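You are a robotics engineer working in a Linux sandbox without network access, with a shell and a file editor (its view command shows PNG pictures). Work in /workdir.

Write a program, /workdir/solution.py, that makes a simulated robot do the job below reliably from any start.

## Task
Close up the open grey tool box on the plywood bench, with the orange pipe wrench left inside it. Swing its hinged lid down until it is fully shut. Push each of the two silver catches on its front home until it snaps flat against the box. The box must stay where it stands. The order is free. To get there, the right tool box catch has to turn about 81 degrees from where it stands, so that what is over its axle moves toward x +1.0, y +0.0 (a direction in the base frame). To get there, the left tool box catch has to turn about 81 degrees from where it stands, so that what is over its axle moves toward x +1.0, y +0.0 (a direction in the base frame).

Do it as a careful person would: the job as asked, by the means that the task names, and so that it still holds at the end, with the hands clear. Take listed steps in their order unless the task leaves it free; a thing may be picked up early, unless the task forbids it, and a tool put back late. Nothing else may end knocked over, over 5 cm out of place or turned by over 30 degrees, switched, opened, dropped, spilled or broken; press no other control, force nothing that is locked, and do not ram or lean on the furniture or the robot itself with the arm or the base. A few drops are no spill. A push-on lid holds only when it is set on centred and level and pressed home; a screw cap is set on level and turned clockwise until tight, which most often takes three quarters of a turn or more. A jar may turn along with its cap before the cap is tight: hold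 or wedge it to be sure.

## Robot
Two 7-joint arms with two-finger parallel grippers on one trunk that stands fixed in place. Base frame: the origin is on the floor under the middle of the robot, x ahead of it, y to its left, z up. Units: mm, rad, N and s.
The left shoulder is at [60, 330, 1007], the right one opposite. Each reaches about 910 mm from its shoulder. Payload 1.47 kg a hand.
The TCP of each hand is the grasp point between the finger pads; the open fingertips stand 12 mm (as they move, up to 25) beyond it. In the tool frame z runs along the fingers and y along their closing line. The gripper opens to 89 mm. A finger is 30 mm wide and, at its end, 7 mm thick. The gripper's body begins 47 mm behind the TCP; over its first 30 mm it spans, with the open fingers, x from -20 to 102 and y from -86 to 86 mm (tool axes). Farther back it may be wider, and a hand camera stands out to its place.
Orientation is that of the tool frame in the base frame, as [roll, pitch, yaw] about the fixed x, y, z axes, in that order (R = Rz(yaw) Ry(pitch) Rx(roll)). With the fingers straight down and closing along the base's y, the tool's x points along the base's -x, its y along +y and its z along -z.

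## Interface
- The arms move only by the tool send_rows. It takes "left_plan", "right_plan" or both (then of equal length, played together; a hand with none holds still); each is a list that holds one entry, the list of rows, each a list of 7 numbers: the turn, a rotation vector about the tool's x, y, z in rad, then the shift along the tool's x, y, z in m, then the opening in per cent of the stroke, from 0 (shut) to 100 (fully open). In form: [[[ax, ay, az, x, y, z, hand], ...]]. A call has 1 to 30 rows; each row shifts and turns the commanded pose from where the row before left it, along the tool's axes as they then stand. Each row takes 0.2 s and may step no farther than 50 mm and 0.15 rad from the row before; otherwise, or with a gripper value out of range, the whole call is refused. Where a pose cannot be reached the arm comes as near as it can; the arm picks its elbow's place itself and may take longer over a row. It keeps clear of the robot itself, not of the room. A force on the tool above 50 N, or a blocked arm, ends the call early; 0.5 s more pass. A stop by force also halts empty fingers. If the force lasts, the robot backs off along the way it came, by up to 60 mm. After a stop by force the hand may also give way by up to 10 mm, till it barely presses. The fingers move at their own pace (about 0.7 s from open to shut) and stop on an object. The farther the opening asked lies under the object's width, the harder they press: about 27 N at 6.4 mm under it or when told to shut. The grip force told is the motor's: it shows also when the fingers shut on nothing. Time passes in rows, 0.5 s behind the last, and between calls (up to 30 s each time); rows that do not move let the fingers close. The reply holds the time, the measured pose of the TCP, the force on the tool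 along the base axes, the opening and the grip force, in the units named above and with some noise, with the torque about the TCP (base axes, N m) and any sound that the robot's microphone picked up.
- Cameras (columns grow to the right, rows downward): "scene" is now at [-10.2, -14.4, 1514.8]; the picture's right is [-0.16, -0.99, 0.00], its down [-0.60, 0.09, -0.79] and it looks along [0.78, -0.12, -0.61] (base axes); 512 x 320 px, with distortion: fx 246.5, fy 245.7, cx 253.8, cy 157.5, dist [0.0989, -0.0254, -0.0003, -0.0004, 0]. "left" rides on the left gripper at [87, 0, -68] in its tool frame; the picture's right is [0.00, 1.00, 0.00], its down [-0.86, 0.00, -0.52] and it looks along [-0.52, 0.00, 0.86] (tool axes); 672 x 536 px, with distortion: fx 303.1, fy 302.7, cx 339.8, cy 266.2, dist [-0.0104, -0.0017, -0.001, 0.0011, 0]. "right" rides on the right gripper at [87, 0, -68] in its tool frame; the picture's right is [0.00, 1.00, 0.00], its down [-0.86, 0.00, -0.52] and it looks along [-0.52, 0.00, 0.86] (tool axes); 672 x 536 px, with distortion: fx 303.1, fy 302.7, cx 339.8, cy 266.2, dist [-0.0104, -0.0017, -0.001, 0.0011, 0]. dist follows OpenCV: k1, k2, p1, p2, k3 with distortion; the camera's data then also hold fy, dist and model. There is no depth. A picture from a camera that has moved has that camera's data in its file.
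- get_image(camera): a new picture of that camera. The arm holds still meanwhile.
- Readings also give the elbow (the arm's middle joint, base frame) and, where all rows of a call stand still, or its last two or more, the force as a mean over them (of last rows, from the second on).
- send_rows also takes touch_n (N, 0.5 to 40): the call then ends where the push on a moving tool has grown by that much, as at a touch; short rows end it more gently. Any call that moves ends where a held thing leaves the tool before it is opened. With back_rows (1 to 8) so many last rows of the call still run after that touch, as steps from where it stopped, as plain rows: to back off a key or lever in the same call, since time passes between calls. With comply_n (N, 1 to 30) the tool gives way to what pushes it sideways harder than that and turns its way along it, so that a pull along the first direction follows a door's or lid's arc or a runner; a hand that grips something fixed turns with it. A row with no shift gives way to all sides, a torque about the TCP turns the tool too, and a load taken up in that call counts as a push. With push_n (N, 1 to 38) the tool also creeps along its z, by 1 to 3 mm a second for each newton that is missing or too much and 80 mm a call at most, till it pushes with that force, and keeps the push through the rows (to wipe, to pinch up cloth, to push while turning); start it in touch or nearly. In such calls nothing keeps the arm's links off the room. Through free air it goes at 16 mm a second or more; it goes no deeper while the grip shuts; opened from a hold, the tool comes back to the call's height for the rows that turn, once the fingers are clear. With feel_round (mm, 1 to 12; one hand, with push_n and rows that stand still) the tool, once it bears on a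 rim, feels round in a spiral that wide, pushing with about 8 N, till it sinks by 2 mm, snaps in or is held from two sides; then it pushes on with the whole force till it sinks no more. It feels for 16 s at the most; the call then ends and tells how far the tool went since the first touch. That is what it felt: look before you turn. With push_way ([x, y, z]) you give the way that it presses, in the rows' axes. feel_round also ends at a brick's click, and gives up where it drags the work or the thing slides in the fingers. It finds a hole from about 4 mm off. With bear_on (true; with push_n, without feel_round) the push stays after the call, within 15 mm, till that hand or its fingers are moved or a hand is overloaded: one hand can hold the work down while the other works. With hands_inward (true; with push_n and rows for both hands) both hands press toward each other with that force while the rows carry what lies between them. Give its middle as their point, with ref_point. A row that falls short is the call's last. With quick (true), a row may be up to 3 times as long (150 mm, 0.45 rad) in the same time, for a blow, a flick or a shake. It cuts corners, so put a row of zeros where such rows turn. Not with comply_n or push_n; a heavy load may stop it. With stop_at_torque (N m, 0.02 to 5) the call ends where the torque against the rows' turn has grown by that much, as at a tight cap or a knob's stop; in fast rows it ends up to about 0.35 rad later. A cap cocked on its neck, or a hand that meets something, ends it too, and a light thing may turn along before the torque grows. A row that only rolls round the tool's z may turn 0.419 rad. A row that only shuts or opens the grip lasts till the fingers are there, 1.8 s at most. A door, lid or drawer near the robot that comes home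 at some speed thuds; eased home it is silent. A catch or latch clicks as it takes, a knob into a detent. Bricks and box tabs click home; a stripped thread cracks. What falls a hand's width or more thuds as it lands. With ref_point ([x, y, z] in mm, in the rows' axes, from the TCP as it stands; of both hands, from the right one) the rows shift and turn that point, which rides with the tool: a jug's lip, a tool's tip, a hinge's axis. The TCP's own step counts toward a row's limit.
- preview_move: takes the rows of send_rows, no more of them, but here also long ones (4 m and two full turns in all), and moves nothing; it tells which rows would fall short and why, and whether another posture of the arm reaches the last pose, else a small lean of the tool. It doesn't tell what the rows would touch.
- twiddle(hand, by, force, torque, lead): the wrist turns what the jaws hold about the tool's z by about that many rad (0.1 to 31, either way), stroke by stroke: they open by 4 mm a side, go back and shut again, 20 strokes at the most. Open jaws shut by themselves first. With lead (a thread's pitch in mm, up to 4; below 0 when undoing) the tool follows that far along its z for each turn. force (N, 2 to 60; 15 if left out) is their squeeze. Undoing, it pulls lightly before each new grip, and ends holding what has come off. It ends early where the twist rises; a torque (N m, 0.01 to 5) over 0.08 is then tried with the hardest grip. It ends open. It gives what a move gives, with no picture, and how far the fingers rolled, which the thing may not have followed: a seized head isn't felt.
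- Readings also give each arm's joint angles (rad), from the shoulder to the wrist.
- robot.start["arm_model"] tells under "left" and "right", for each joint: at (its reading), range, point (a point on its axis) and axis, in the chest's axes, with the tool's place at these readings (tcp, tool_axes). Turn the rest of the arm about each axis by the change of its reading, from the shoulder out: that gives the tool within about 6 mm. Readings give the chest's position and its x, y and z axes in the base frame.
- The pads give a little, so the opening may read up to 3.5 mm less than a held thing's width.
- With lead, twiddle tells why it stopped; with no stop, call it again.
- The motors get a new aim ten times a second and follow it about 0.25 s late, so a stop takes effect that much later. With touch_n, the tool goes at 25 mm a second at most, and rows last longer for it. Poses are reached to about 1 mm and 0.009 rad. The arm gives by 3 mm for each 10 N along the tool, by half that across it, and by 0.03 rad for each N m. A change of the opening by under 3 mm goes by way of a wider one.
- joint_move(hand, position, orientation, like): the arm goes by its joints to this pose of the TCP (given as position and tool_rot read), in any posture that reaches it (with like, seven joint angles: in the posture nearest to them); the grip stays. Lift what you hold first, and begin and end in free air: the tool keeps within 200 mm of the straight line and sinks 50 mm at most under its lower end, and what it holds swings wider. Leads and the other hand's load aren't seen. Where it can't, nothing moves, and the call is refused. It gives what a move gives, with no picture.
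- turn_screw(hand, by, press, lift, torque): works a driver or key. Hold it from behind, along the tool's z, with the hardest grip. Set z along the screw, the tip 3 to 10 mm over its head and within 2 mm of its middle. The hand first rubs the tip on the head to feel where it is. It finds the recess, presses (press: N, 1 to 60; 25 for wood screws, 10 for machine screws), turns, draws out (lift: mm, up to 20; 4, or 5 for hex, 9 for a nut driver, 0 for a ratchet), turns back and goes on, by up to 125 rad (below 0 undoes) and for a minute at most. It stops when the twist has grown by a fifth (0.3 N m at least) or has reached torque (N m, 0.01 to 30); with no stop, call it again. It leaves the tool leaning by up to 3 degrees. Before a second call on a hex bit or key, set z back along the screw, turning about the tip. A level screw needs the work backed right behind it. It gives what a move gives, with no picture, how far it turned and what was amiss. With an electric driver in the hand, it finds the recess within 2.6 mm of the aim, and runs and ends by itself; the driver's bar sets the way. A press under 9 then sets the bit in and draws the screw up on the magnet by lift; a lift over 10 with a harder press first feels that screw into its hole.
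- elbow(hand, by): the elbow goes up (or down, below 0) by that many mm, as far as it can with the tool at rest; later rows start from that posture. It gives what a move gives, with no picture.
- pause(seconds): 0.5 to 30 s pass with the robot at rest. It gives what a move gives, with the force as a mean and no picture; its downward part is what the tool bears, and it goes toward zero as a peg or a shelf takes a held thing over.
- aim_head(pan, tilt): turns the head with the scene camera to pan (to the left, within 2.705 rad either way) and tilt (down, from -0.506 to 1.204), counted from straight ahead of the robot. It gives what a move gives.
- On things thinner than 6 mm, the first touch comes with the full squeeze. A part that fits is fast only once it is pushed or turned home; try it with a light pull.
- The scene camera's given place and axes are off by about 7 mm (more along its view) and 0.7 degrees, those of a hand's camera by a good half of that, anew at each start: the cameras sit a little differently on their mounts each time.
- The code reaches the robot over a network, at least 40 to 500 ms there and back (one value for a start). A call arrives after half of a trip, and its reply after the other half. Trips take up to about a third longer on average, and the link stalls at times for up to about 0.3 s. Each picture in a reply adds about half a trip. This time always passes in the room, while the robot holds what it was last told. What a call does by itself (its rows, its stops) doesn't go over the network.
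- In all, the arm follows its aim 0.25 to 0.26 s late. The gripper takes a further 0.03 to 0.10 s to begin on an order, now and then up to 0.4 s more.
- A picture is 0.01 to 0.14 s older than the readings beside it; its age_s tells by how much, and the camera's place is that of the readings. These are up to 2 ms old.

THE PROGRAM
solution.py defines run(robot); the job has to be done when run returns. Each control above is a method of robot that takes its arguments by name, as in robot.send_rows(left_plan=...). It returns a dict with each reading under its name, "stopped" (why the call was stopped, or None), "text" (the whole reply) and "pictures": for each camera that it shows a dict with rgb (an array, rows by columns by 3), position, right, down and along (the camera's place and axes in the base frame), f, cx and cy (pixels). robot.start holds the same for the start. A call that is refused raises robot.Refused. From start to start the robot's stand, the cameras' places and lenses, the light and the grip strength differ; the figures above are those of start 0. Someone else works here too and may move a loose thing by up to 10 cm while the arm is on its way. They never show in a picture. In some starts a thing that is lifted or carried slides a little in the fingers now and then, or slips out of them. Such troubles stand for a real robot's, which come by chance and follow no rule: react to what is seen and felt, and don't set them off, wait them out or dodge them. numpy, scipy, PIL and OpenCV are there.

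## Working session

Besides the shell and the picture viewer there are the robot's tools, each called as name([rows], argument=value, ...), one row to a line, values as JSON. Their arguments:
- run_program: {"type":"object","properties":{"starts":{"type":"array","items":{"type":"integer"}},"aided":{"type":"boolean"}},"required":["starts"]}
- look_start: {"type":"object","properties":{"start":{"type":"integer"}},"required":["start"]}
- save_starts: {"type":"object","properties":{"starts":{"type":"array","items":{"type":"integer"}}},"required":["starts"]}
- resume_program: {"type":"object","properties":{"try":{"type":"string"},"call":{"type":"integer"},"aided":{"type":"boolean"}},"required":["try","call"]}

Start 0 reads:
time: 0.0
left_position: [288.8, 138.6, 1282.6]
left_tool_rot: [3.142, 0.0, 3.142]
left_ft_force: [0.4, -0.7, -0.4]
left_torque: [-0.02, 0.0, 0.02]
left_opening: 88.7
left_grasp_force: 0.0
left_joint angles: [0.904, -0.333, -0.133, 1.415, -0.049, 2.056, -2.386]
left_elbow: [39.6, 372.3, 1302.1]
right_position: [382.3, -84.7, 1208.4]
right_tool_rot: [-3.141, 0.0, 3.142]
right_ft_force: [0.0, 0.1, 0.0]
right_torque: [0.01, 0.02, 0.0]
right_opening: 88.8
right_grasp_force: 0.0
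right_joint angles: [0.576, -0.138, 0.065, 1.487, 0.009, 1.792, -2.499]
right_elbow: [65.8, -320.3, 1302.9]
chest position: [-0.1, -0.1, 1007.0]
chest axes: [[1.0, -0.0002, 0.0], [0.0002, 1.0, 0.0], [0.0, 0.0, 1.0]]
head pan, tilt: [-0.155, 0.658]
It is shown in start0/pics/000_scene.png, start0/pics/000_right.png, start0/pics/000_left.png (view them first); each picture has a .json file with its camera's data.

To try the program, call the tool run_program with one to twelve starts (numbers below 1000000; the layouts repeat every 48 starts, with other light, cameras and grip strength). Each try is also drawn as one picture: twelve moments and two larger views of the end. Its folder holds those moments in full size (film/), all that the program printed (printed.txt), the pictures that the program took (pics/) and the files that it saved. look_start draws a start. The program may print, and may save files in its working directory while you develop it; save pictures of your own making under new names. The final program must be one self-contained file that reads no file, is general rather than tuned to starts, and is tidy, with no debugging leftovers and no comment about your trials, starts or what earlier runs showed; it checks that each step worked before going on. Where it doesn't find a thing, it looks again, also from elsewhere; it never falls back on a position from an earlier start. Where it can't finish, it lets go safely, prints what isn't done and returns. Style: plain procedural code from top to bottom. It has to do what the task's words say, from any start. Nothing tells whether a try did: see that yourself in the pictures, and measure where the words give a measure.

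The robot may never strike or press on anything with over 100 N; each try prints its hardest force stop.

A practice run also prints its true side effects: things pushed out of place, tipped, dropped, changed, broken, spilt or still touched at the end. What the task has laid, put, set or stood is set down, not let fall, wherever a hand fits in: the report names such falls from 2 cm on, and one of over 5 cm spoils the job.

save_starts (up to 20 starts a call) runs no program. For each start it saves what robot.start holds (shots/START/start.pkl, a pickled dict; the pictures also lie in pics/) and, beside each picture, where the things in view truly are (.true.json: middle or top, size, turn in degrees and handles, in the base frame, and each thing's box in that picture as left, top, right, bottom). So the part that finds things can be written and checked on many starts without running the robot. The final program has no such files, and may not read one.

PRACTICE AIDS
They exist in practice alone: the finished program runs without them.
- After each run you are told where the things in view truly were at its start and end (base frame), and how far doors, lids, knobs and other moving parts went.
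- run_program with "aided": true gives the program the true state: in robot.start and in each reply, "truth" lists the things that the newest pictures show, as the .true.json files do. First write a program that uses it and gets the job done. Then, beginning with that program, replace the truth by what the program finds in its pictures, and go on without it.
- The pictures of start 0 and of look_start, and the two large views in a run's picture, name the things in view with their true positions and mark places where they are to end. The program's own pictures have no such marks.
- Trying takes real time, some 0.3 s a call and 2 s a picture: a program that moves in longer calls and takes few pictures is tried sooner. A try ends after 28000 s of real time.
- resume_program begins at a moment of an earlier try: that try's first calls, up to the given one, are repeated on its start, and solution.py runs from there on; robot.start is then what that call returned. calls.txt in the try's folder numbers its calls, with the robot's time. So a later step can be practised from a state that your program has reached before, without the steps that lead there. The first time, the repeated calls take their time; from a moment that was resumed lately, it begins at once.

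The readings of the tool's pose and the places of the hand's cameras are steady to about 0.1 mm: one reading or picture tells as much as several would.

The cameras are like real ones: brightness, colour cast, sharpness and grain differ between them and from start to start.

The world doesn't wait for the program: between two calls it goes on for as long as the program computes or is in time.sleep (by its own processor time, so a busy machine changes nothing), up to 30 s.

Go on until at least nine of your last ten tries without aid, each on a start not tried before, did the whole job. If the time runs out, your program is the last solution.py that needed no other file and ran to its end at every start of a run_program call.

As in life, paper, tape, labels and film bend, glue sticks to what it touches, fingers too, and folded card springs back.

```bash
cd /workdir; ls -laR . | head -50; cat start0/pics/*.json; nproc; free -g; python3 -c "import cv2, scipy, numpy; print(cv2.__version__, scipy.__version__, numpy.__version__)"
```

```text
.:
total 16
drwxr-xr-x  4 agent agent 4096 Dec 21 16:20 .
drwxr-xr-x 22 root  root  4096 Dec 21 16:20 ..
drwxr-xr-x  2 agent agent 4096 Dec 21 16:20 pics
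drwxr-xr-x  3 agent agent 4096 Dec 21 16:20 start0

./pics:
total 8
drwxr-xr-x 2 agent agent 4096 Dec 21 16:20 .
drwxr-xr-x 4 agent agent 4096 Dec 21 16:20 ..

./start0:
total 12
drwxr-xr-x 3 agent agent 4096 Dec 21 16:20 .
drwxr-xr-x 4 agent agent 4096 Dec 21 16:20 ..
drwxr-xr-x 2 agent agent 4096 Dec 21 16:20 pics

./start0/pics:
total 1172
drwxr-xr-x 2 agent agent   4096 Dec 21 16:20 .
drwxr-xr-x 3 agent agent   4096 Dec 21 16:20 ..
-rw-r--r-- 1 agent agent    272 Jan  1  1970 000_left.json
-rw-r--r-- 1 agent agent 485153 Jan  1  1970 000_left.png
-rw-r--r-- 1 agent agent    272 Jan  1  1970 000_right.json
-rw-r--r-- 1 agent agent 458123 Jan  1  1970 000_right.png
-rw-r--r-- 1 agent agent    277 Jan  1  1970 000_scene.json
-rw-r--r-- 1 agent agent 232518 Jan  1  1970 000_scene.png
{"position": [202.2, 139.1, 1350.2], "right": [0.0002, 1.0, 0.0003], "down": [0.8563, -0.0003, 0.5165], "along": [0.5165, 0.0002, -0.8563], "f": 303.1, "cx": 339.8, "cy": 266.2, "fy": 302.7, "dist": [-0.0104, -0.0017, -0.001, 0.0011, 0], "model": "radial", "age_s": 0.045}{"position": [295.1, -85.5, 1275.6], "right": [0.0003, 1.0, 0.0008], "down": [0.8561, -0.0007, 0.5168], "along": [0.5168, 0.0005, -0.8561], "f": 303.1, "cx": 339.8, "cy": 266.2, "fy": 302.7, "dist": [-0.0104, -0.0017, -0.001, 0.0011, 0], "model": "radial", "age_s": 0.017}{"position": [-10.2, -14.4, 1514.8], "right": [-0.1552, -0.9879, 0.0], "down": [-0.6042, 0.0949, -0.7911], "along": [0.7816, -0.1228, -0.6116], "f": 246.5, "cx": 253.8, "cy": 157.5, "fy": 245.7, "dist": [0.0989, -0.0254, -0.0003, -0.0004, 0], "model": "radial", "age_s": 0.013}2
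               total        used        free      shared  buff/cache   available
Mem:               3           0           3           0           0           3
Swap:              0           0           0
4.12.0 1.16.1 2.3.5
```

View /workdir/start0/pics/000_scene.png

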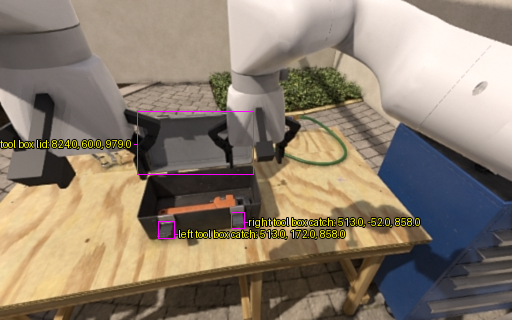

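View /workdir/start0/pics/000_right.png

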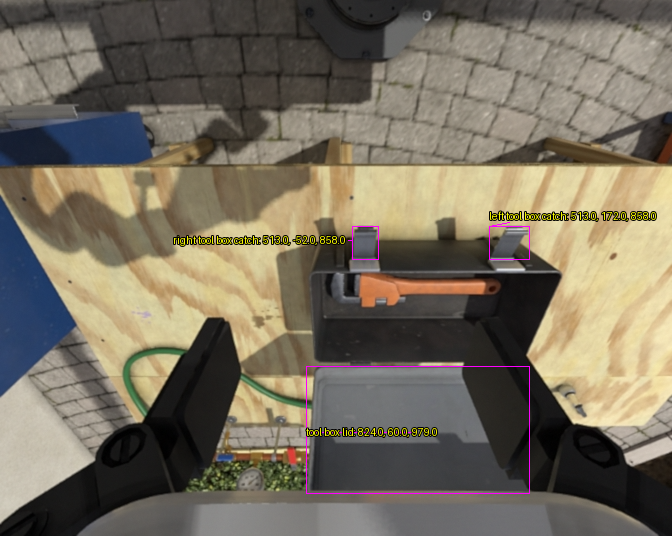

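View /workdir/start0/pics/000_left.png

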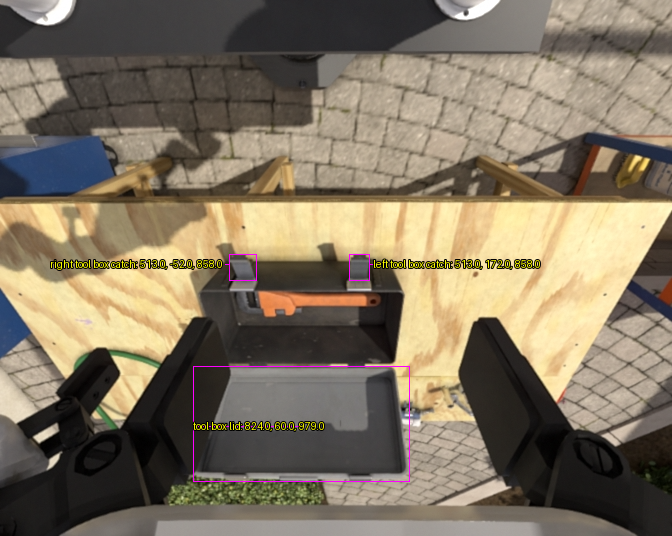

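save_starts(starts=[0,1,2,3,4,5,6,7,8,9,10,11,12,13,14,15,16,17,18,19])

```text
shots/0: start.pkl, pics/000_scene.true.json, pics/000_right.true.json, pics/000_left.true.json
shots/1: start.pkl, pics/000_scene.true.json, pics/000_right.true.json, pics/000_left.true.json
shots/2: start.pkl, pics/000_scene.true.json, pics/000_right.true.json, pics/000_left.true.json
shots/3: start.pkl, pics/000_scene.true.json, pics/000_right.true.json, pics/000_left.true.json
shots/4: start.pkl, pics/000_scene.true.json, pics/000_right.true.json, pics/000_left.true.json
shots/5: start.pkl, pics/000_scene.true.json, pics/000_right.true.json, pics/000_left.true.json
shots/6: start.pkl, pics/000_scene.true.json, pics/000_right.true.json, pics/000_left.true.json
shots/7: start.pkl, pics/000_scene.true.json, pics/000_right.true.json, pics/000_left.true.json
shots/8: start.pkl, pics/000_scene.true.json, pics/000_right.true.json, pics/000_left.true.json
shots/9: start.pkl, pics/000_scene.true.json, pics/000_right.true.json, pics/000_left.true.json
shots/10: start.pkl, pics/000_scene.true.json, pics/000_right.true.json, pics/000_left.true.json
shots/11: start.pkl, pics/000_scene.true.json, pics/000_right.true.json, pics/000_left.true.json
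shots/12: start.pkl, pics/000_scene.true.json, pics/000_right.true.json, pics/000_left.true.json
shots/13: start.pkl, pics/000_scene.true.json, pics/000_right.true.json, pics/000_left.true.json
shots/14: start.pkl, pics/000_scene.true.json, pics/000_right.true.json, pics/000_left.true.json
shots/15: start.pkl, pics/000_scene.true.json, pics/000_right.true.json, pics/000_left.true.json
shots/16: start.pkl, pics/000_scene.true.json, pics/000_right.true.json, pics/000_left.true.json
shots/17: start.pkl, pics/000_scene.true.json, pics/000_right.true.json, pics/000_left.true.json
shots/18: start.pkl, pics/000_scene.true.json, pics/000_right.true.json, pics/000_left.true.json
shots/19: start.pkl, pics/000_scene.true.json, pics/000_right.true.json, pics/000_left.true.json
```

```bash
cd /workdir; ls -R shots/0; cat shots/0/pics/*true.json; python3 -c "
import pickle
d=pickle.load(open('shots/0/start.pkl','rb'))
for k,v in d.items():
    if k=='pictures':
        for c,p in v.items(): print(c,{a:(b if a!='rgb' else b.shape) for a,b in p.items()})
    else: print(k,':',v)
"
```

```text
shots/0:
pics
start.pkl

shots/0/pics:
000_left.json
000_left.png
000_left.true.json
000_right.json
000_right.png
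000_right.true.json
000_scene.json
000_scene.png
000_scene.true.json
{"time_s": 0.0, "things": [{"name": "tool box lid", "centre": [824.0, 60.0, 979.0], "handles": [[817.0, 60.0, 1089.0]], "moves": "turns", "axis": [0.0, 1.0, 0.0], "pivot": [756.0, 60.0, 884.0], "now": 105.0, "shut_open": [0.0, 105.0], "box": [193, 366, 409, 481]}, {"name": "right tool box catch", "centre": [513.0, -52.0, 858.0], "handles": [[483.0, -52.0, 860.0]], "moves": "turns", "axis": [0.0, -1.0, 0.0], "pivot": [543.0, -52.0, 852.0], "now": 72.7, "shut_open": [0.0, 110.0], "box": [229, 254, 256, 280]}, {"name": "left tool box catch", "centre": [513.0, 172.0, 858.0], "handles": [[483.0, 172.0, 860.0]], "moves": "turns", "axis": [0.0, -1.0, 0.0], "pivot": [543.0, 172.0, 852.0], "now": 72.7, "shut_open": [0.0, 110.0], "box": [349, 254, 369, 280]}]}{"time_s": 0.0, "things": [{"name": "tool box lid", "centre": [824.0, 60.0, 979.0], "handles": [[817.0, 60.0, 1089.0]], "moves": "turns", "axis": [0.0, 1.0, 0.0], "pivot": [756.0, 60.0, 884.0], "now": 105.0, "shut_open": [0.0, 105.0], "box": [306, 366, 529, 493]}, {"name": "right tool box catch", "centre": [513.0, -52.0, 858.0], "handles": [[483.0, -52.0, 860.0]], "moves": "turns", "axis": [0.0, -1.0, 0.0], "pivot": [543.0, -52.0, 852.0], "now": 72.7, "shut_open": [0.0, 110.0], "box": [352, 226, 378, 259]}, {"name": "left tool box catch", "centre": [513.0, 172.0, 858.0], "handles": [[483.0, 172.0, 860.0]], "moves": "turns", "axis": [0.0, -1.0, 0.0], "pivot": [543.0, 172.0, 852.0], "now": 72.7, "shut_open": [0.0, 110.0], "box": [489, 226, 529, 259]}]}{"time_s": 0.0, "things": [{"name": "tool box lid", "centre": [824.0, 60.0, 979.0], "handles": [[817.0, 60.0, 1089.0]], "moves": "turns", "axis": [0.0, 1.0, 0.0], "pivot": [756.0, 60.0, 884.0], "now": 105.0, "shut_open":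 [0.0, 105.0], "box": [137, 111, 253, 174]}, {"name": "right tool box catch", "centre": [513.0, -52.0, 858.0], "handles": [[483.0, -52.0, 860.0]], "moves": "turns", "axis": [0.0, -1.0, 0.0], "pivot": [543.0, -52.0, 852.0], "now": 72.7, "shut_open": [0.0, 110.0], "box": [231, 212, 244, 228]}, {"name": "left tool box catch", "centre": [513.0, 172.0, 858.0], "handles": [[483.0, 172.0, 860.0]], "moves": "turns", "axis": [0.0, -1.0, 0.0], "pivot": [543.0, 172.0, 852.0], "now": 72.7, "shut_open": [0.0, 110.0], "box": [158, 221, 174, 238]}]}stopped : None
text : time: 0.0
left_position: [288.8, 138.6, 1282.6]
left_tool_rot: [3.142, 0.0, 3.142]
left_ft_force: [0.4, -0.7, -0.4]
left_torque: [-0.02, 0.0, 0.02]
left_opening: 88.7
left_grasp_force: 0.0
left_joint angles: [0.904, -0.333, -0.133, 1.415, -0.049, 2.056, -2.386]
left_elbow: [39.6, 372.3, 1302.1]
right_position: [382.3, -84.7, 1208.4]
right_tool_rot: [-3.141, 0.0, 3.142]
right_ft_force: [0.0, 0.1, 0.0]
right_torque: [0.01, 0.02, 0.0]
right_opening: 88.8
right_grasp_force: 0.0
right_joint angles: [0.576, -0.138, 0.065, 1.487, 0.009, 1.792, -2.499]
right_elbow: [65.8, -320.3, 1302.9]
chest position: [-0.1, -0.1, 1007.0]
chest axes: [[1.0, -0.0002, 0.0], [0.0002, 1.0, 0.0], [0.0, 0.0, 1.0]]
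head pan, tilt: [-0.155, 0.658]
time : 0.0
left_position : [288.8, 138.6, 1282.6]
left_tool_rot : [3.142, 0.0, 3.142]
left_ft_force : [0.4, -0.7, -0.4]
left_torque : [-0.02, 0.0, 0.02]
left_opening : 88.7
left_grasp_force : 0.0
left_joint angles : [0.904, -0.333, -0.133, 1.415, -0.049, 2.056, -2.386]
left_elbow : [39.6, 372.3, 1302.1]
right_position : [382.3, -84.7, 1208.4]
right_tool_rot : [-3.141, 0.0, 3.142]
right_ft_force : [0.0, 0.1, 0.0]
right_torque : [0.01, 0.02, 0.0]
right_opening : 88.8
right_grasp_force : 0.0
right_joint angles : [0.576, -0.138, 0.065, 1.487, 0.009, 1.792, -2.499]
right_elbow : [65.8, -320.3, 1302.9]
chest position : [-0.1, -0.1, 1007.0]
chest axes : [[1.0, -0.0002, 0.0], [0.0002, 1.0, 0.0], [0.0, 0.0, 1.0]]
head pan, tilt : [-0.155, 0.658]
scene {'position': array([ -10.2,  -14.4, 1514.8]), 'right': array([-0.1552, -0.9879,  0.    ]), 'down': array([-0.6042,  0.0949, -0.7911]), 'along': array([ 0.7816, -0.1228, -0.6116]), 'f': 246.5, 'cx': 253.8, 'cy': 157.5, 'fy': 245.7, 'dist': array([ 0.0989, -0.0254, -0.0003, -0.0004,  0.    ]), 'model': 'radial', 'age_s': 0.013, 'rgb': (320, 512, 3)}
right {'position': array([ 295.1,  -85.5, 1275.6]), 'right': array([3.e-04, 1.e+00, 8.e-04]), 'down': array([ 8.561e-01, -7.000e-04,  5.168e-01]), 'along': array([ 5.168e-01,  5.000e-04, -8.561e-01]), 'f': 303.1, 'cx': 339.8, 'cy': 266.2, 'fy': 302.7, 'dist': array([-0.0104, -0.0017, -0.001 ,  0.0011,  0.    ]), 'model': 'radial', 'age_s': 0.017, 'rgb': (536, 672, 3)}
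left {'position': array([ 202.2,  139.1, 1350.2]), 'right': array([2.e-04, 1.e+00, 3.e-04]), 'down': array([ 8.563e-01, -3.000e-04,  5.165e-01]), 'along': array([ 5.165e-01,  2.000e-04, -8.563e-01]), 'f': 303.1, 'cx': 339.8, 'cy': 266.2, 'fy': 302.7, 'dist': array([-0.0104, -0.0017, -0.001 ,  0.0011,  0.    ]), 'model': 'radial', 'age_s': 0.045, 'rgb': (536, 672, 3)}
arm_model : {'left': {'at': [0.90391, -0.33301, -0.13299, 1.41546, -0.04904, 2.056, -2.38639], 'range': [[-3.05433, 3.05433], [-2.02458, 2.05949], [-3.05433, 3.05433], [-0.05236, 3.15905], [-3.05433, 3.05433], [-1.65806, 3.10669], [-3.05433, 3.05433]], 'point': [[60.0, 330.0, 0.0], [60.0, 330.0, 0.0], [0.8, 405.3, 276.9], [36.6, 370.9, 293.9], [233.6, 190.7, 522.1], [233.6, 190.7, 522.1], [288.9, 138.6, 425.1]], 'axis': [[0.0, 0.0, -1.0], [0.7858, 0.6185, 0.0], [0.2022, -0.2569, -0.9451], [0.7014, 0.7115, -0.0433], [-0.644, 0.6065, -0.4663], [0.6856, 0.728, 0.0], [0.0, 0.0, 1.0]], 'slides': [False, False, False, False, False, False, False], 'tcp': [288.9, 138.6, 275.3], 'tool_axes': [[-1.0, 0.0002, 0.0], [0.0002, 1.0, 0.0], [0.0, 0.0, -1.0]]}, 'right': {'at': [0.57526, -0.13788, 0.06528, 1.48667, 0.00925, 1.79245, -2.49931], 'range': [[-3.05433, 3.05433], [-2.02458, 2.05949], [-3.05433, 3.05433], [-0.05236, 3.15905], [-3.05433, 3.05433], [-1.65806, 3.10669], [-3.05433, 3.05433]], 'point': [[60.0, -330.0, 0.0], [60.0, -330.0, 0.0], [26.2, -351.9, 290.2], [67.9, -320.8, 297.4], [321.4, -130.4, 448.3], [321.4, -130.4, 448.3], [382.3, -84.8, 351.3]], 'axis': [[0.0, 0.0, 1.0], [-0.5441, 0.839, 0.0], [-0.1153, -0.0748, 0.9905], [-0.5972, 0.8021, -0.009], [0.7813, 0.5842, 0.2199], [-0.5988, 0.8009, 0.0], [0.0001, 0.0001, -1.0]], 'slides': [False, False, False, False, False, False, False], 'tcp': [382.3, -84.8, 201.5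], 'tool_axes': [[-1.0, 0.0002, -0.0001], [0.0002, 1.0, 0.0001], [0.0001, 0.0001, -1.0]]}}
```

save_starts(starts=[20,21,22,23,24,25,26,27,28,29,30,31,32,33,34,35])

```text
shots/20: start.pkl, pics/000_scene.true.json, pics/000_right.true.json, pics/000_left.true.json
shots/21: start.pkl, pics/000_scene.true.json, pics/000_right.true.json, pics/000_left.true.json
shots/22: start.pkl, pics/000_scene.true.json, pics/000_right.true.json, pics/000_left.true.json
shots/23: start.pkl, pics/000_scene.true.json, pics/000_right.true.json, pics/000_left.true.json
shots/24: start.pkl, pics/000_scene.true.json, pics/000_right.true.json, pics/000_left.true.json
shots/25: start.pkl, pics/000_scene.true.json, pics/000_right.true.json, pics/000_left.true.json
shots/26: start.pkl, pics/000_scene.true.json, pics/000_right.true.json, pics/000_left.true.json
shots/27: start.pkl, pics/000_scene.true.json, pics/000_right.true.json, pics/000_left.true.json
shots/28: start.pkl, pics/000_scene.true.json, pics/000_right.true.json, pics/000_left.true.json
shots/29: start.pkl, pics/000_scene.true.json, pics/000_right.true.json, pics/000_left.true.json
shots/30: start.pkl, pics/000_scene.true.json, pics/000_right.true.json, pics/000_left.true.json
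shots/31: start.pkl, pics/000_scene.true.json, pics/000_right.true.json, pics/000_left.true.json
shots/32: start.pkl, pics/000_scene.true.json, pics/000_right.true.json, pics/000_left.true.json
shots/33: start.pkl, pics/000_scene.true.json, pics/000_right.true.json, pics/000_left.true.json
shots/34: start.pkl, pics/000_scene.true.json, pics/000_right.true.json, pics/000_left.true.json
shots/35: start.pkl, pics/000_scene.true.json, pics/000_right.true.json, pics/000_left.true.json
```

```bash
cd /workdir; cat > tab.py <<'E'
import pickle, json, glob, numpy as np, cv2,os
for s in sorted(int(x) for x in os.listdir('shots')):
    d=pickle.load(open(f'shots/{s}/start.pkl','rb'))
    T={}
    for f in glob.glob(f'shots/{s}/pics/*.true.json'):
        for t in json.load(open(f))['things']: T[t['name']]=t
    print(s,'L',d['left_position'],d['left_tool_rot'],'R',d['right_position'],d['right_tool_rot'],d['head pan, tilt'],d['chest position'])
    for k,t in T.items(): print('    ',k,t['centre'],t.get('handles'),t.get('axis'),t.get('pivot'),t.get('now'),t.get('shut_open'))
E
python3 tab.py
python3 - <<'E'
import cv2,numpy as np
ims=[cv2.imread(f'/workdir/shots/{s}/pics/000_scene.png') for s in range(12)]
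cv2.imwrite('/workdir/m.png',np.vstack([np.hstack(ims[i*3:i*3+3]) for i in range(4)]))
E
```

```text
0 L [288.8, 138.6, 1282.6] [3.142, 0.0, 3.142] R [382.3, -84.7, 1208.4] [-3.141, 0.0, 3.142] [-0.155, 0.658] [-0.1, -0.1, 1007.0]
     tool box lid [824.0, 60.0, 979.0] [[817.0, 60.0, 1089.0]] [0.0, 1.0, 0.0] [756.0, 60.0, 884.0] 105.0 [0.0, 105.0]
     right tool box catch [513.0, -52.0, 858.0] [[483.0, -52.0, 860.0]] [0.0, -1.0, 0.0] [543.0, -52.0, 852.0] 72.7 [0.0, 110.0]
     left tool box catch [513.0, 172.0, 858.0] [[483.0, 172.0, 860.0]] [0.0, -1.0, 0.0] [543.0, 172.0, 852.0] 72.7 [0.0, 110.0]
1 L [337.7, 198.2, 1208.8] [3.141, 0.0, -3.142] R [313.3, -68.3, 1233.9] [3.14, 0.0, 3.14] [0.024, 0.764] [0.1, -0.1, 1006.9]
     tool box lid [774.0, 60.0, 979.0] [[767.0, 60.0, 1089.0]] [0.0, 1.0, 0.0] [706.0, 60.0, 884.0] 105.0 [0.0, 105.0]
     right tool box catch [463.0, -52.0, 858.0] [[433.0, -52.0, 860.0]] [0.0, -1.0, 0.0] [493.0, -52.0, 852.0] 72.7 [0.0, 110.0]
     left tool box catch [463.0, 172.0, 858.0] [[433.0, 172.0, 860.0]] [0.0, -1.0, 0.0] [493.0, 172.0, 852.0] 72.7 [0.0, 110.0]
2 L [291.6, 133.0, 1313.1] [-3.142, 0.0, 3.142] R [374.6, -114.0, 1208.5] [-3.141, 0.0, -3.142] [0.094, 0.665] [0.1, 0.0, 1007.2]
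     tool box lid [824.0, 10.0, 979.0] [[817.0, 10.0, 1089.0]] [0.0, 1.0, 0.0] [756.0, 10.0, 884.0] 105.0 [0.0, 105.0]
     right tool box catch [513.0, -102.0, 858.0] [[483.0, -102.0, 860.0]] [0.0, -1.0, 0.0] [542.0, -102.0, 852.0] 72.7 [0.0, 110.0]
     left tool box catch [513.0, 122.0, 858.0] [[483.0, 122.0, 860.0]] [0.0, -1.0, 0.0] [543.0, 122.0, 852.0] 72.7 [0.0, 110.0]
3 L [369.1, 130.4, 1208.5] [-3.141, 0.0, 3.141] R [359.0, -156.5, 1208.4] [-3.142, 0.0, 3.141] [0.068, 0.672] [-0.1, 0.1, 1007.0]
     tool box lid [774.0, 10.0, 979.0] [[767.0, 10.0, 1089.0]] [0.0, 1.0, 0.0] [706.0, 10.0, 884.0] 105.0 [0.0, 105.0]
     right tool box catch [463.0, -102.0, 858.0] [[433.0, -102.0, 860.0]] [0.0, -1.0, 0.0] [492.0, -102.0, 852.0] 72.7 [0.0, 110.0]
     left tool box catch [463.0, 122.0, 858.0] [[433.0, 122.0, 860.0]] [0.0, -1.0, 0.0] [493.0, 122.0, 852.0] 72.7 [0.0, 110.0]
4 L [366.1, 139.4, 1208.4] [-3.141, 0.0, -3.141] R [349.4, -177.3, 1249.0] [3.141, 0.0, -3.142] [0.129, 0.745] [0.0, 0.0, 1007.1]
     tool box lid [724.0, 10.0, 979.0] [[717.0, 10.0, 1089.0]] [0.0, 1.0, 0.0] [656.0, 10.0, 884.0] 105.0 [0.0, 105.0]
     right tool box catch [413.0, -102.0, 858.0] [[383.0, -102.0, 860.0]] [0.0, -1.0, 0.0] [442.0, -102.0, 852.0] 72.7 [0.0, 110.0]
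     left tool box catch [413.0, 122.0, 858.0] [[383.0, 122.0, 860.0]] [0.0, -1.0, 0.0] [443.0, 122.0, 852.0] 72.7 [0.0, 110.0]
5 L [268.6, 174.7, 1290.4] [3.142, 0.0, 3.141] R [305.8, -96.0, 1271.4] [3.141, 0.0, -3.141] [0.091, 0.651] [0.2, -0.1, 1007.1]
     tool box lid [824.0, 60.0, 979.0] [[817.0, 60.0, 1089.0]] [0.0, 1.0, 0.0] [756.0, 60.0, 884.0] 105.0 [0.0, 105.0]
     right tool box catch [513.0, -52.0, 858.0] [[483.0, -52.0, 860.0]] [0.0, -1.0, 0.0] [543.0, -52.0, 852.0] 72.7 [0.0, 110.0]
     left tool box catch [513.0, 172.0, 858.0] [[483.0, 172.0, 860.0]] [0.0, -1.0, 0.0] [543.0, 172.0, 852.0] 72.7 [0.0, 110.0]
6 L [281.9, 151.6, 1306.7] [-3.142, 0.0, -3.142] R [310.8, -78.5, 1250.9] [3.14, 0.0, 3.14] [-0.168, 0.888] [-0.1, -0.1, 1007.0]
     tool box lid [774.0, 60.0, 979.0] [[767.0, 60.0, 1089.0]] [0.0, 1.0, 0.0] [706.0, 60.0, 884.0] 105.0 [0.0, 105.0]
     right tool box catch [463.0, -52.0, 858.0] [[433.0, -52.0, 860.0]] [0.0, -1.0, 0.0] [493.0, -52.0, 852.0] 72.7 [0.0, 110.0]
     left tool box catch [463.0, 172.0, 858.0] [[433.0, 172.0, 860.0]] [0.0, -1.0, 0.0] [493.0, 172.0, 852.0] 72.7 [0.0, 110.0]
7 L [344.5, 186.4, 1256.6] [-3.142, 0.0, 3.142] R [307.4, -89.9, 1291.9] [-3.141, 0.0, 3.142] [-0.143, 0.822] [-0.2, 0.0, 1007.0]
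     tool box lid [824.0, 10.0, 979.0] [[817.0, 10.0, 1089.0]] [0.0, 1.0, 0.0] [756.0, 10.0, 884.0] 105.0 [0.0, 105.0]
     right tool box catch [513.0, -102.0, 858.0] [[483.0, -102.0, 860.0]] [0.0, -1.0, 0.0] [542.0, -102.0, 852.0] 72.7 [0.0, 110.0]
     left tool box catch [513.0, 122.0, 858.0] [[483.0, 122.0, 860.0]] [0.0, -1.0, 0.0] [543.0, 122.0, 852.0] 72.7 [0.0, 110.0]
8 L [280.8, 154.6, 1286.8] [-3.141, 0.0, 3.142] R [359.5, -155.1, 1208.5] [3.141, 0.0, -3.141] [0.009, 0.817] [-0.2, -0.1, 1006.9]
     tool box lid [774.0, 10.0, 979.0] [[767.0, 10.0, 1089.0]] [0.0, 1.0, 0.0] [706.0, 10.0, 884.0] 105.0 [0.0, 105.0]
     right tool box catch [463.0, -102.0, 858.0] [[433.0, -102.0, 860.0]] [0.0, -1.0, 0.0] [492.0, -102.0, 852.0] 72.7 [0.0, 110.0]
     left tool box catch [463.0, 122.0, 858.0] [[433.0, 122.0, 860.0]] [0.0, -1.0, 0.0] [493.0, 122.0, 852.0] 72.7 [0.0, 110.0]
9 L [286.0, 144.3, 1316.9] [-3.141, 0.0, -3.141] R [306.3, -93.3, 1292.6] [-3.141, 0.0, -3.141] [-0.075, 0.869] [0.0, 0.1, 1007.0]
     tool box lid [724.0, 10.0, 979.0] [[717.0, 10.0, 1089.0]] [0.0, 1.0, 0.0] [656.0, 10.0, 884.0] 105.0 [0.0, 105.0]
     right tool box catch [413.0, -102.0, 858.0] [[383.0, -102.0, 860.0]] [0.0, -1.0, 0.0] [442.0, -102.0, 852.0] 72.7 [0.0, 110.0]
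     left tool box catch [413.0, 122.0, 858.0] [[383.0, 122.0, 860.0]] [0.0, -1.0, 0.0] [443.0, 122.0, 852.0] 72.7 [0.0, 110.0]
10 L [337.2, 198.8, 1250.2] [-3.141, 0.0, 3.141] R [375.5, -111.0, 1234.1] [-3.142, 0.0, -3.141] [0.171, 0.733] [0.0, 0.1, 1006.9]
     tool box lid [824.0, 60.0, 979.0] [[817.0, 60.0, 1089.0]] [0.0, 1.0, 0.0] [756.0, 60.0, 884.0] 105.0 [0.0, 105.0]
     right tool box catch [513.0, -52.0, 858.0] [[483.0, -52.0, 860.0]] [0.0, -1.0, 0.0] [543.0, -52.0, 852.0] 72.7 [0.0, 110.0]
     left tool box catch [513.0, 172.0, 858.0] [[483.0, 172.0, 860.0]] [0.0, -1.0, 0.0] [543.0, 172.0, 852.0] 72.7 [0.0, 110.0]
11 L [278.2, 158.8, 1303.4] [-3.141, 0.0, -3.141] R [300.7, -110.7, 1300.3] [-3.141, 0.0, -3.142] [0.258, 0.63] [0.1, -0.1, 1007.0]
     tool box lid [774.0, 60.0, 979.0] [[767.0, 60.0, 1089.0]] [0.0, 1.0, 0.0] [706.0, 60.0, 884.0] 105.0 [0.0, 105.0]
     right tool box catch [463.0, -52.0, 858.0] [[433.0, -52.0, 860.0]] [0.0, -1.0, 0.0] [493.0, -52.0, 852.0] 72.7 [0.0, 110.0]
     left tool box catch [463.0, 172.0, 858.0] [[433.0, 172.0, 860.0]] [0.0, -1.0, 0.0] [493.0, 172.0, 852.0] 72.7 [0.0, 110.0]
12 L [284.2, 147.9, 1287.6] [3.141, 0.0, -3.142] R [351.6, -172.3, 1251.9] [3.142, 0.002, 3.141] [0.131, 0.836] [-0.1, 0.1, 1007.0]
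     tool box lid [824.0, 10.0, 979.0] [[817.0, 10.0, 1089.0]] [0.0, 1.0, 0.0] [756.0, 10.0, 884.0] 105.0 [0.0, 105.0]
     right tool box catch [513.0, -102.0, 858.0] [[483.0, -102.0, 860.0]] [0.0, -1.0, 0.0] [543.0, -102.0, 852.0] 72.7 [0.0, 110.0]
     left tool box catch [513.0, 122.0, 858.0] [[483.0, 122.0, 860.0]] [0.0, -1.0, 0.0] [543.0, 122.0, 852.0] 72.7 [0.0, 110.0]
13 L [290.1, 135.6, 1307.5] [3.142, 0.0, 3.142] R [299.4, -113.6, 1281.4] [-3.142, 0.0, -3.142] [0.101, 0.654] [0.0, -0.0, 1006.9]
     tool box lid [774.0, 10.0, 979.0] [[767.0, 10.0, 1089.0]] [0.0, 1.0, 0.0] [706.0, 10.0, 884.0] 105.0 [0.0, 105.0]
     right tool box catch [463.0, -102.0, 858.0] [[433.0, -102.0, 860.0]] [0.0, -1.0, 0.0] [493.0, -102.0, 852.0] 72.7 [0.0, 110.0]
     left tool box catch [463.0, 122.0, 858.0] [[433.0, 122.0, 860.0]] [0.0, -1.0, 0.0] [493.0, 122.0, 852.0] 72.7 [0.0, 110.0]
14 L [359.7, 154.6, 1254.2] [3.141, 0.0, 3.141] R [302.4, -105.7, 1251.3] [3.142, -0.002, 3.141] [-0.229, 0.815] [0.0, 0.3, 1007.0]
     tool box lid [724.0, 10.0, 979.0] [[717.0, 10.0, 1089.0]] [0.0, 1.0, 0.0] [656.0, 10.0, 884.0] 105.0 [0.0, 105.0]
     right tool box catch [413.0, -102.0, 858.0] [[383.0, -102.0, 860.0]] [0.0, -1.0, 0.0] [443.0, -102.0, 852.0] 72.7 [0.0, 110.0]
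     left tool box catch [413.0, 122.0, 858.0] [[383.0, 122.0, 860.0]] [0.0, -1.0, 0.0] [443.0, 122.0, 852.0] 72.7 [0.0, 110.0]
15 L [343.6, 188.0, 1275.2] [-3.141, 0.0, 3.141] R [304.9, -98.0, 1295.7] [-3.141, 0.0, -3.142] [0.255, 0.775] [-0.0, 0.0, 1006.9]
     tool box lid [824.0, 60.0, 979.0] [[817.0, 60.0, 1089.0]] [0.0, 1.0, 0.0] [756.0, 60.0, 884.0] 105.0 [0.0, 105.0]
     right tool box catch [513.0, -52.0, 858.0] [[483.0, -52.0, 860.0]] [0.0, -1.0, 0.0] [543.0, -52.0, 852.0] 72.7 [0.0, 110.0]
     left tool box catch [513.0, 172.0, 858.0] [[483.0, 172.0, 860.0]] [0.0, -1.0, 0.0] [543.0, 172.0, 852.0] 72.7 [0.0, 110.0]
16 L [277.8, 160.0, 1310.2] [-3.142, 0.0, -3.142] R [384.4, -75.3, 1208.6] [3.142, 0.0, 3.141] [0.072, 0.834] [0.0, -0.0, 1007.1]
     tool box lid [774.0, 60.0, 979.0] [[767.0, 60.0, 1089.0]] [0.0, 1.0, 0.0] [706.0, 60.0, 884.0] 105.0 [0.0, 105.0]
     right tool box catch [463.0, -52.0, 858.0] [[433.0, -52.0, 860.0]] [0.0, -1.0, 0.0] [493.0, -52.0, 852.0] 72.7 [0.0, 110.0]
     left tool box catch [463.0, 172.0, 858.0] [[433.0, 172.0, 860.0]] [0.0, -1.0, 0.0] [493.0, 172.0, 852.0] 72.7 [0.0, 110.0]
17 L [294.4, 126.6, 1294.8] [-3.142, 0.0, -3.141] R [349.0, -177.4, 1208.3] [-3.142, 0.0, 3.141] [-0.012, 0.801] [-0.0, 0.2, 1007.1]
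     tool box lid [824.0, 10.0, 979.0] [[817.0, 10.0, 1089.0]] [0.0, 1.0, 0.0] [756.0, 10.0, 884.0] 105.0 [0.0, 105.0]
     right tool box catch [513.0, -102.0, 858.0] [[483.0, -102.0, 860.0]] [0.0, -1.0, 0.0] [542.0, -102.0, 852.0] 72.7 [0.0, 110.0]
     left tool box catch [513.0, 122.0, 858.0] [[483.0, 122.0, 860.0]] [0.0, -1.0, 0.0] [543.0, 122.0, 852.0] 72.7 [0.0, 110.0]
18 L [346.1, 183.3, 1237.6] [-3.142, 0.0, -3.141] R [290.8, -134.0, 1284.2] [3.141, 0.0, -3.141] [0.154, 0.803] [-0.0, -0.1, 1006.9]
     tool box lid [774.0, 10.0, 979.0] [[767.0, 10.0, 1089.0]] [0.0, 1.0, 0.0] [706.0, 10.0, 884.0] 105.0 [0.0, 105.0]
     right tool box catch [463.0, -102.0, 858.0] [[433.0, -102.0, 860.0]] [0.0, -1.0, 0.0] [492.0, -102.0, 852.0] 72.7 [0.0, 110.0]
     left tool box catch [463.0, 122.0, 858.0] [[433.0, 122.0, 860.0]] [0.0, -1.0, 0.0] [493.0, 122.0, 852.0] 72.7 [0.0, 110.0]
19 L [280.3, 155.1, 1289.1] [3.141, 0.0, 3.142] R [354.4, -167.1, 1248.0] [-3.141, 0.0, 3.142] [-0.222, 0.787] [0.2, 0.1, 1007.0]
     tool box lid [724.0, 10.0, 979.0] [[717.0, 10.0, 1089.0]] [0.0, 1.0, 0.0] [656.0, 10.0, 884.0] 105.0 [0.0, 105.0]
     right tool box catch [413.0, -102.0, 858.0] [[383.0, -102.0, 860.0]] [0.0, -1.0, 0.0] [442.0, -102.0, 852.0] 72.7 [0.0, 110.0]
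     left tool box catch [413.0, 122.0, 858.0] [[383.0, 122.0, 860.0]] [0.0, -1.0, 0.0] [443.0, 122.0, 852.0] 72.7 [0.0, 110.0]
20 L [353.9, 167.9, 1256.7] [3.141, 0.0, -3.141] R [311.8, -73.7, 1287.1] [3.141, 0.0, -3.142] [0.326, 0.726] [0.1, -0.1, 1007.2]
     tool box lid [824.0, 60.0, 979.0] [[817.0, 60.0, 1089.0]] [0.0, 1.0, 0.0] [756.0, 60.0, 884.0] 105.0 [0.0, 105.0]
     right tool box catch [513.0, -52.0, 858.0] [[483.0, -52.0, 860.0]] [0.0, -1.0, 0.0] [543.0, -52.0, 852.0] 72.7 [0.0, 110.0]
     left tool box catch [513.0, 172.0, 858.0] [[483.0, 172.0, 860.0]] [0.0, -1.0, 0.0] [543.0, 172.0, 852.0] 72.7 [0.0, 110.0]
21 L [274.5, 165.1, 1299.6] [-3.141, 0.0, 3.141] R [298.1, -117.4, 1260.0] [-3.141, 0.0, -3.142] [-0.082, 0.672] [-0.1, 0.0, 1007.1]
     tool box lid [774.0, 60.0, 979.0] [[767.0, 60.0, 1089.0]] [0.0, 1.0, 0.0] [706.0, 60.0, 884.0] 105.0 [0.0, 105.0]
     right tool box catch [463.0, -52.0, 858.0] [[433.0, -52.0, 860.0]] [0.0, -1.0, 0.0] [493.0, -52.0, 852.0] 72.7 [0.0, 110.0]
     left tool box catch [463.0, 172.0, 858.0] [[433.0, 172.0, 860.0]] [0.0, -1.0, 0.0] [493.0, 172.0, 852.0] 72.7 [0.0, 110.0]
22 L [302.7, 104.8, 1289.7] [3.141, 0.0, 3.142] R [367.9, -134.8, 1208.4] [-3.142, 0.0, 3.142] [-0.131, 0.618] [-0.0, 0.0, 1006.9]
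     tool box lid [824.0, 10.0, 979.0] [[817.0, 10.0, 1089.0]] [0.0, 1.0, 0.0] [756.0, 10.0, 884.0] 105.0 [0.0, 105.0]
     right tool box catch [513.0, -102.0, 858.0] [[483.0, -102.0, 860.0]] [0.0, -1.0, 0.0] [543.0, -102.0, 852.0] 72.7 [0.0, 110.0]
     left tool box catch [513.0, 122.0, 858.0] [[483.0, 122.0, 860.0]] [0.0, -1.0, 0.0] [543.0, 122.0, 852.0] 72.7 [0.0, 110.0]
23 L [347.9, 179.9, 1208.3] [3.142, 0.0, -3.141] R [286.8, -142.5, 1302.6] [-3.141, 0.0, 3.142] [-0.201, 0.824] [-0.1, 0.0, 1007.3]
     tool box lid [774.0, 10.0, 979.0] [[767.0, 10.0, 1089.0]] [0.0, 1.0, 0.0] [706.0, 10.0, 884.0] 105.0 [0.0, 105.0]
     right tool box catch [463.0, -102.0, 858.0] [[433.0, -102.0, 860.0]] [0.0, -1.0, 0.0] [492.0, -102.0, 852.0] 72.7 [0.0, 110.0]
     left tool box catch [463.0, 122.0, 858.0] [[433.0, 122.0, 860.0]] [0.0, -1.0, 0.0] [493.0, 122.0, 852.0] 72.7 [0.0, 110.0]
24 L [360.5, 152.5, 1208.5] [3.142, 0.0, 3.142] R [299.5, -113.3, 1272.4] [3.141, 0.0, 3.142] [-0.199, 0.874] [0.0, -0.2, 1006.8]
     tool box lid [724.0, 10.0, 979.0] [[717.0, 10.0, 1089.0]] [0.0, 1.0, 0.0] [656.0, 10.0, 884.0] 105.0 [0.0, 105.0]
     right tool box catch [413.0, -102.0, 858.0] [[383.0, -102.0, 860.0]] [0.0, -1.0, 0.0] [442.0, -102.0, 852.0] 72.7 [0.0, 110.0]
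     left tool box catch [413.0, 122.0, 858.0] [[383.0, 122.0, 860.0]] [0.0, -1.0, 0.0] [443.0, 122.0, 852.0] 72.7 [0.0, 110.0]
25 L [334.5, 203.7, 1240.1] [-3.142, 0.0, -3.141] R [303.2, -103.1, 1278.5] [-3.142, -0.001, -3.141] [-0.169, 0.592] [0.3, 0.0, 1007.0]
     tool box lid [824.0, 60.0, 979.0] [[817.0, 60.0, 1089.0]] [0.0, 1.0, 0.0] [756.0, 60.0, 884.0] 105.0 [0.0, 105.0]
     right tool box catch [513.0, -52.0, 858.0] [[483.0, -52.0, 860.0]] [0.0, -1.0, 0.0] [543.0, -52.0, 852.0] 72.7 [0.0, 110.0]
     left tool box catch [513.0, 172.0, 858.0] [[483.0, 172.0, 860.0]] [0.0, -1.0, 0.0] [543.0, 172.0, 852.0] 72.7 [0.0, 110.0]
26 L [357.6, 159.4, 1239.3] [3.141, 0.0, 3.141] R [381.7, -87.5, 1208.5] [3.141, 0.0, 3.141] [0.082, 0.607] [-0.0, -0.1, 1007.1]
     tool box lid [774.0, 60.0, 979.0] [[767.0, 60.0, 1089.0]] [0.0, 1.0, 0.0] [706.0, 60.0, 884.0] 105.0 [0.0, 105.0]
     right tool box catch [463.0, -52.0, 858.0] [[433.0, -52.0, 860.0]] [0.0, -1.0, 0.0] [493.0, -52.0, 852.0] 72.7 [0.0, 110.0]
     left tool box catch [463.0, 172.0, 858.0] [[433.0, 172.0, 860.0]] [0.0, -1.0, 0.0] [493.0, 172.0, 852.0] 72.7 [0.0, 110.0]
27 L [299.5, 113.7, 1288.1] [-3.141, 0.0, -3.142] R [289.5, -137.1, 1315.7] [3.141, 0.0, 3.141] [-0.188, 0.653] [-0.0, 0.1, 1006.9]
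     tool box lid [824.0, 10.0, 979.0] [[817.0, 10.0, 1089.0]] [0.0, 1.0, 0.0] [756.0, 10.0, 884.0] 105.0 [0.0, 105.0]
     right tool box catch [513.0, -102.0, 858.0] [[483.0, -102.0, 860.0]] [0.0, -1.0, 0.0] [542.0, -102.0, 852.0] 72.7 [0.0, 110.0]
     left tool box catch [513.0, 122.0, 858.0] [[483.0, 122.0, 860.0]] [0.0, -1.0, 0.0] [543.0, 122.0, 852.0] 72.7 [0.0, 110.0]
28 L [302.0, 106.7, 1285.3] [-3.138, 0.0, 3.142] R [374.6, -113.6, 1208.4] [-3.141, 0.0, -3.141] [0.243, 0.88] [0.0, 0.1, 1007.2]
     tool box lid [774.0, 10.0, 979.0] [[767.0, 10.0, 1089.0]] [0.0, 1.0, 0.0] [706.0, 10.0, 884.0] 105.0 [0.0, 105.0]
     right tool box catch [463.0, -102.0, 858.0] [[433.0, -102.0, 860.0]] [0.0, -1.0, 0.0] [492.0, -102.0, 852.0] 72.7 [0.0, 110.0]
     left tool box catch [463.0, 122.0, 858.0] [[433.0, 122.0, 860.0]] [0.0, -1.0, 0.0] [493.0, 122.0, 852.0] 72.7 [0.0, 110.0]
29 L [284.8, 146.9, 1321.3] [-3.14, 0.0, 3.141] R [300.7, -109.9, 1295.9] [-3.141, 0.0, 3.141] [0.101, 0.789] [0.1, 0.0, 1007.0]
     tool box lid [724.0, 10.0, 979.0] [[717.0, 10.0, 1089.0]] [0.0, 1.0, 0.0] [656.0, 10.0, 884.0] 105.0 [0.0, 105.0]
     right tool box catch [413.0, -102.0, 858.0] [[383.0, -102.0, 860.0]] [0.0, -1.0, 0.0] [443.0, -102.0, 852.0] 72.7 [0.0, 110.0]
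     left tool box catch [413.0, 122.0, 858.0] [[383.0, 122.0, 860.0]] [0.0, -1.0, 0.0] [443.0, 122.0, 852.0] 72.7 [0.0, 110.0]
30 L [266.2, 178.1, 1316.5] [3.142, 0.0, 3.141] R [308.9, -84.5, 1241.6] [-3.142, 0.0, -3.141] [0.192, 0.618] [-0.1, 0.2, 1007.2]
     tool box lid [824.0, 60.0, 979.0] [[817.0, 60.0, 1089.0]] [0.0, 1.0, 0.0] [756.0, 60.0, 884.0] 105.0 [0.0, 105.0]
     right tool box catch [513.0, -52.0, 858.0] [[483.0, -52.0, 860.0]] [0.0, -1.0, 0.0] [543.0, -52.0, 852.0] 72.7 [0.0, 110.0]
     left tool box catch [513.0, 172.0, 858.0] [[483.0, 172.0, 860.0]] [0.0, -1.0, 0.0] [543.0, 172.0, 852.0] 72.7 [0.0, 110.0]
31 L [282.2, 152.0, 1300.1] [-3.141, 0.001, 3.141] R [303.7, -102.4, 1295.8] [3.142, 0.0, -3.142] [0.082, 0.672] [0.0, 0.1, 1007.1]
     tool box lid [774.0, 60.0, 979.0] [[767.0, 60.0, 1089.0]] [0.0, 1.0, 0.0] [706.0, 60.0, 884.0] 105.0 [0.0, 105.0]
     right tool box catch [463.0, -52.0, 858.0] [[433.0, -52.0, 860.0]] [0.0, -1.0, 0.0] [493.0, -52.0, 852.0] 72.7 [0.0, 110.0]
     left tool box catch [463.0, 172.0, 858.0] [[433.0, 172.0, 860.0]] [0.0, -1.0, 0.0] [493.0, 172.0, 852.0] 72.7 [0.0, 110.0]
32 L [356.9, 161.3, 1260.2] [-3.141, 0.0, -3.142] R [365.4, -140.6, 1235.9] [-3.141, 0.0, -3.141] [-0.161, 0.649] [-0.0, -0.0, 1006.8]
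     tool box lid [824.0, 10.0, 979.0] [[817.0, 10.0, 1089.0]] [0.0, 1.0, 0.0] [756.0, 10.0, 884.0] 105.0 [0.0, 105.0]
     right tool box catch [513.0, -102.0, 858.0] [[483.0, -102.0, 860.0]] [0.0, -1.0, 0.0] [543.0, -102.0, 852.0] 72.7 [0.0, 110.0]
     left tool box catch [513.0, 122.0, 858.0] [[483.0, 122.0, 860.0]] [0.0, -1.0, 0.0] [543.0, 122.0, 852.0] 72.7 [0.0, 110.0]
33 L [287.7, 141.2, 1280.1] [3.141, 0.0, -3.142] R [299.4, -114.0, 1294.1] [-3.142, 0.0, -3.141] [0.164, 0.635] [-0.1, 0.0, 1007.0]
     tool box lid [774.0, 10.0, 979.0] [[767.0, 10.0, 1089.0]] [0.0, 1.0, 0.0] [706.0, 10.0, 884.0] 105.0 [0.0, 105.0]
     right tool box catch [463.0, -102.0, 858.0] [[433.0, -102.0, 860.0]] [0.0, -1.0, 0.0] [493.0, -102.0, 852.0] 72.7 [0.0, 110.0]
     left tool box catch [463.0, 122.0, 858.0] [[433.0, 122.0, 860.0]] [0.0, -1.0, 0.0] [493.0, 122.0, 852.0] 72.7 [0.0, 110.0]
34 L [292.0, 131.4, 1296.5] [3.142, 0.0, 3.141] R [292.9, -129.7, 1304.1] [3.141, 0.0, -3.141] [0.07, 0.866] [-0.0, -0.1, 1007.0]
     tool box lid [724.0, 10.0, 979.0] [[717.0, 10.0, 1089.0]] [0.0, 1.0, 0.0] [656.0, 10.0, 884.0] 105.0 [0.0, 105.0]
     right tool box catch [413.0, -102.0, 858.0] [[383.0, -102.0, 860.0]] [0.0, -1.0, 0.0] [442.0, -102.0, 852.0] 72.7 [0.0, 110.0]
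     left tool box catch [413.0, 122.0, 858.0] [[383.0, 122.0, 860.0]] [0.0, -1.0, 0.0] [443.0, 122.0, 852.0] 72.7 [0.0, 110.0]
35 L [342.2, 189.9, 1208.4] [3.141, 0.0, -3.141] R [303.7, -102.0, 1279.3] [3.142, 0.002, -3.14] [0.251, 0.784] [-0.0, -0.0, 1007.0]
     tool box lid [774.0, 60.0, 979.0] [[767.0, 60.0, 1089.0]] [0.0, 1.0, 0.0] [706.0, 60.0, 884.0] 105.0 [0.0, 105.0]
     right tool box catch [463.0, -52.0, 858.0] [[433.0, -52.0, 860.0]] [0.0, -1.0, 0.0] [493.0, -52.0, 852.0] 72.7 [0.0, 110.0]
     left tool box catch [463.0, 172.0, 858.0] [[433.0, 172.0, 860.0]] [0.0, -1.0, 0.0] [493.0, 172.0, 852.0] 72.7 [0.0, 110.0]
```

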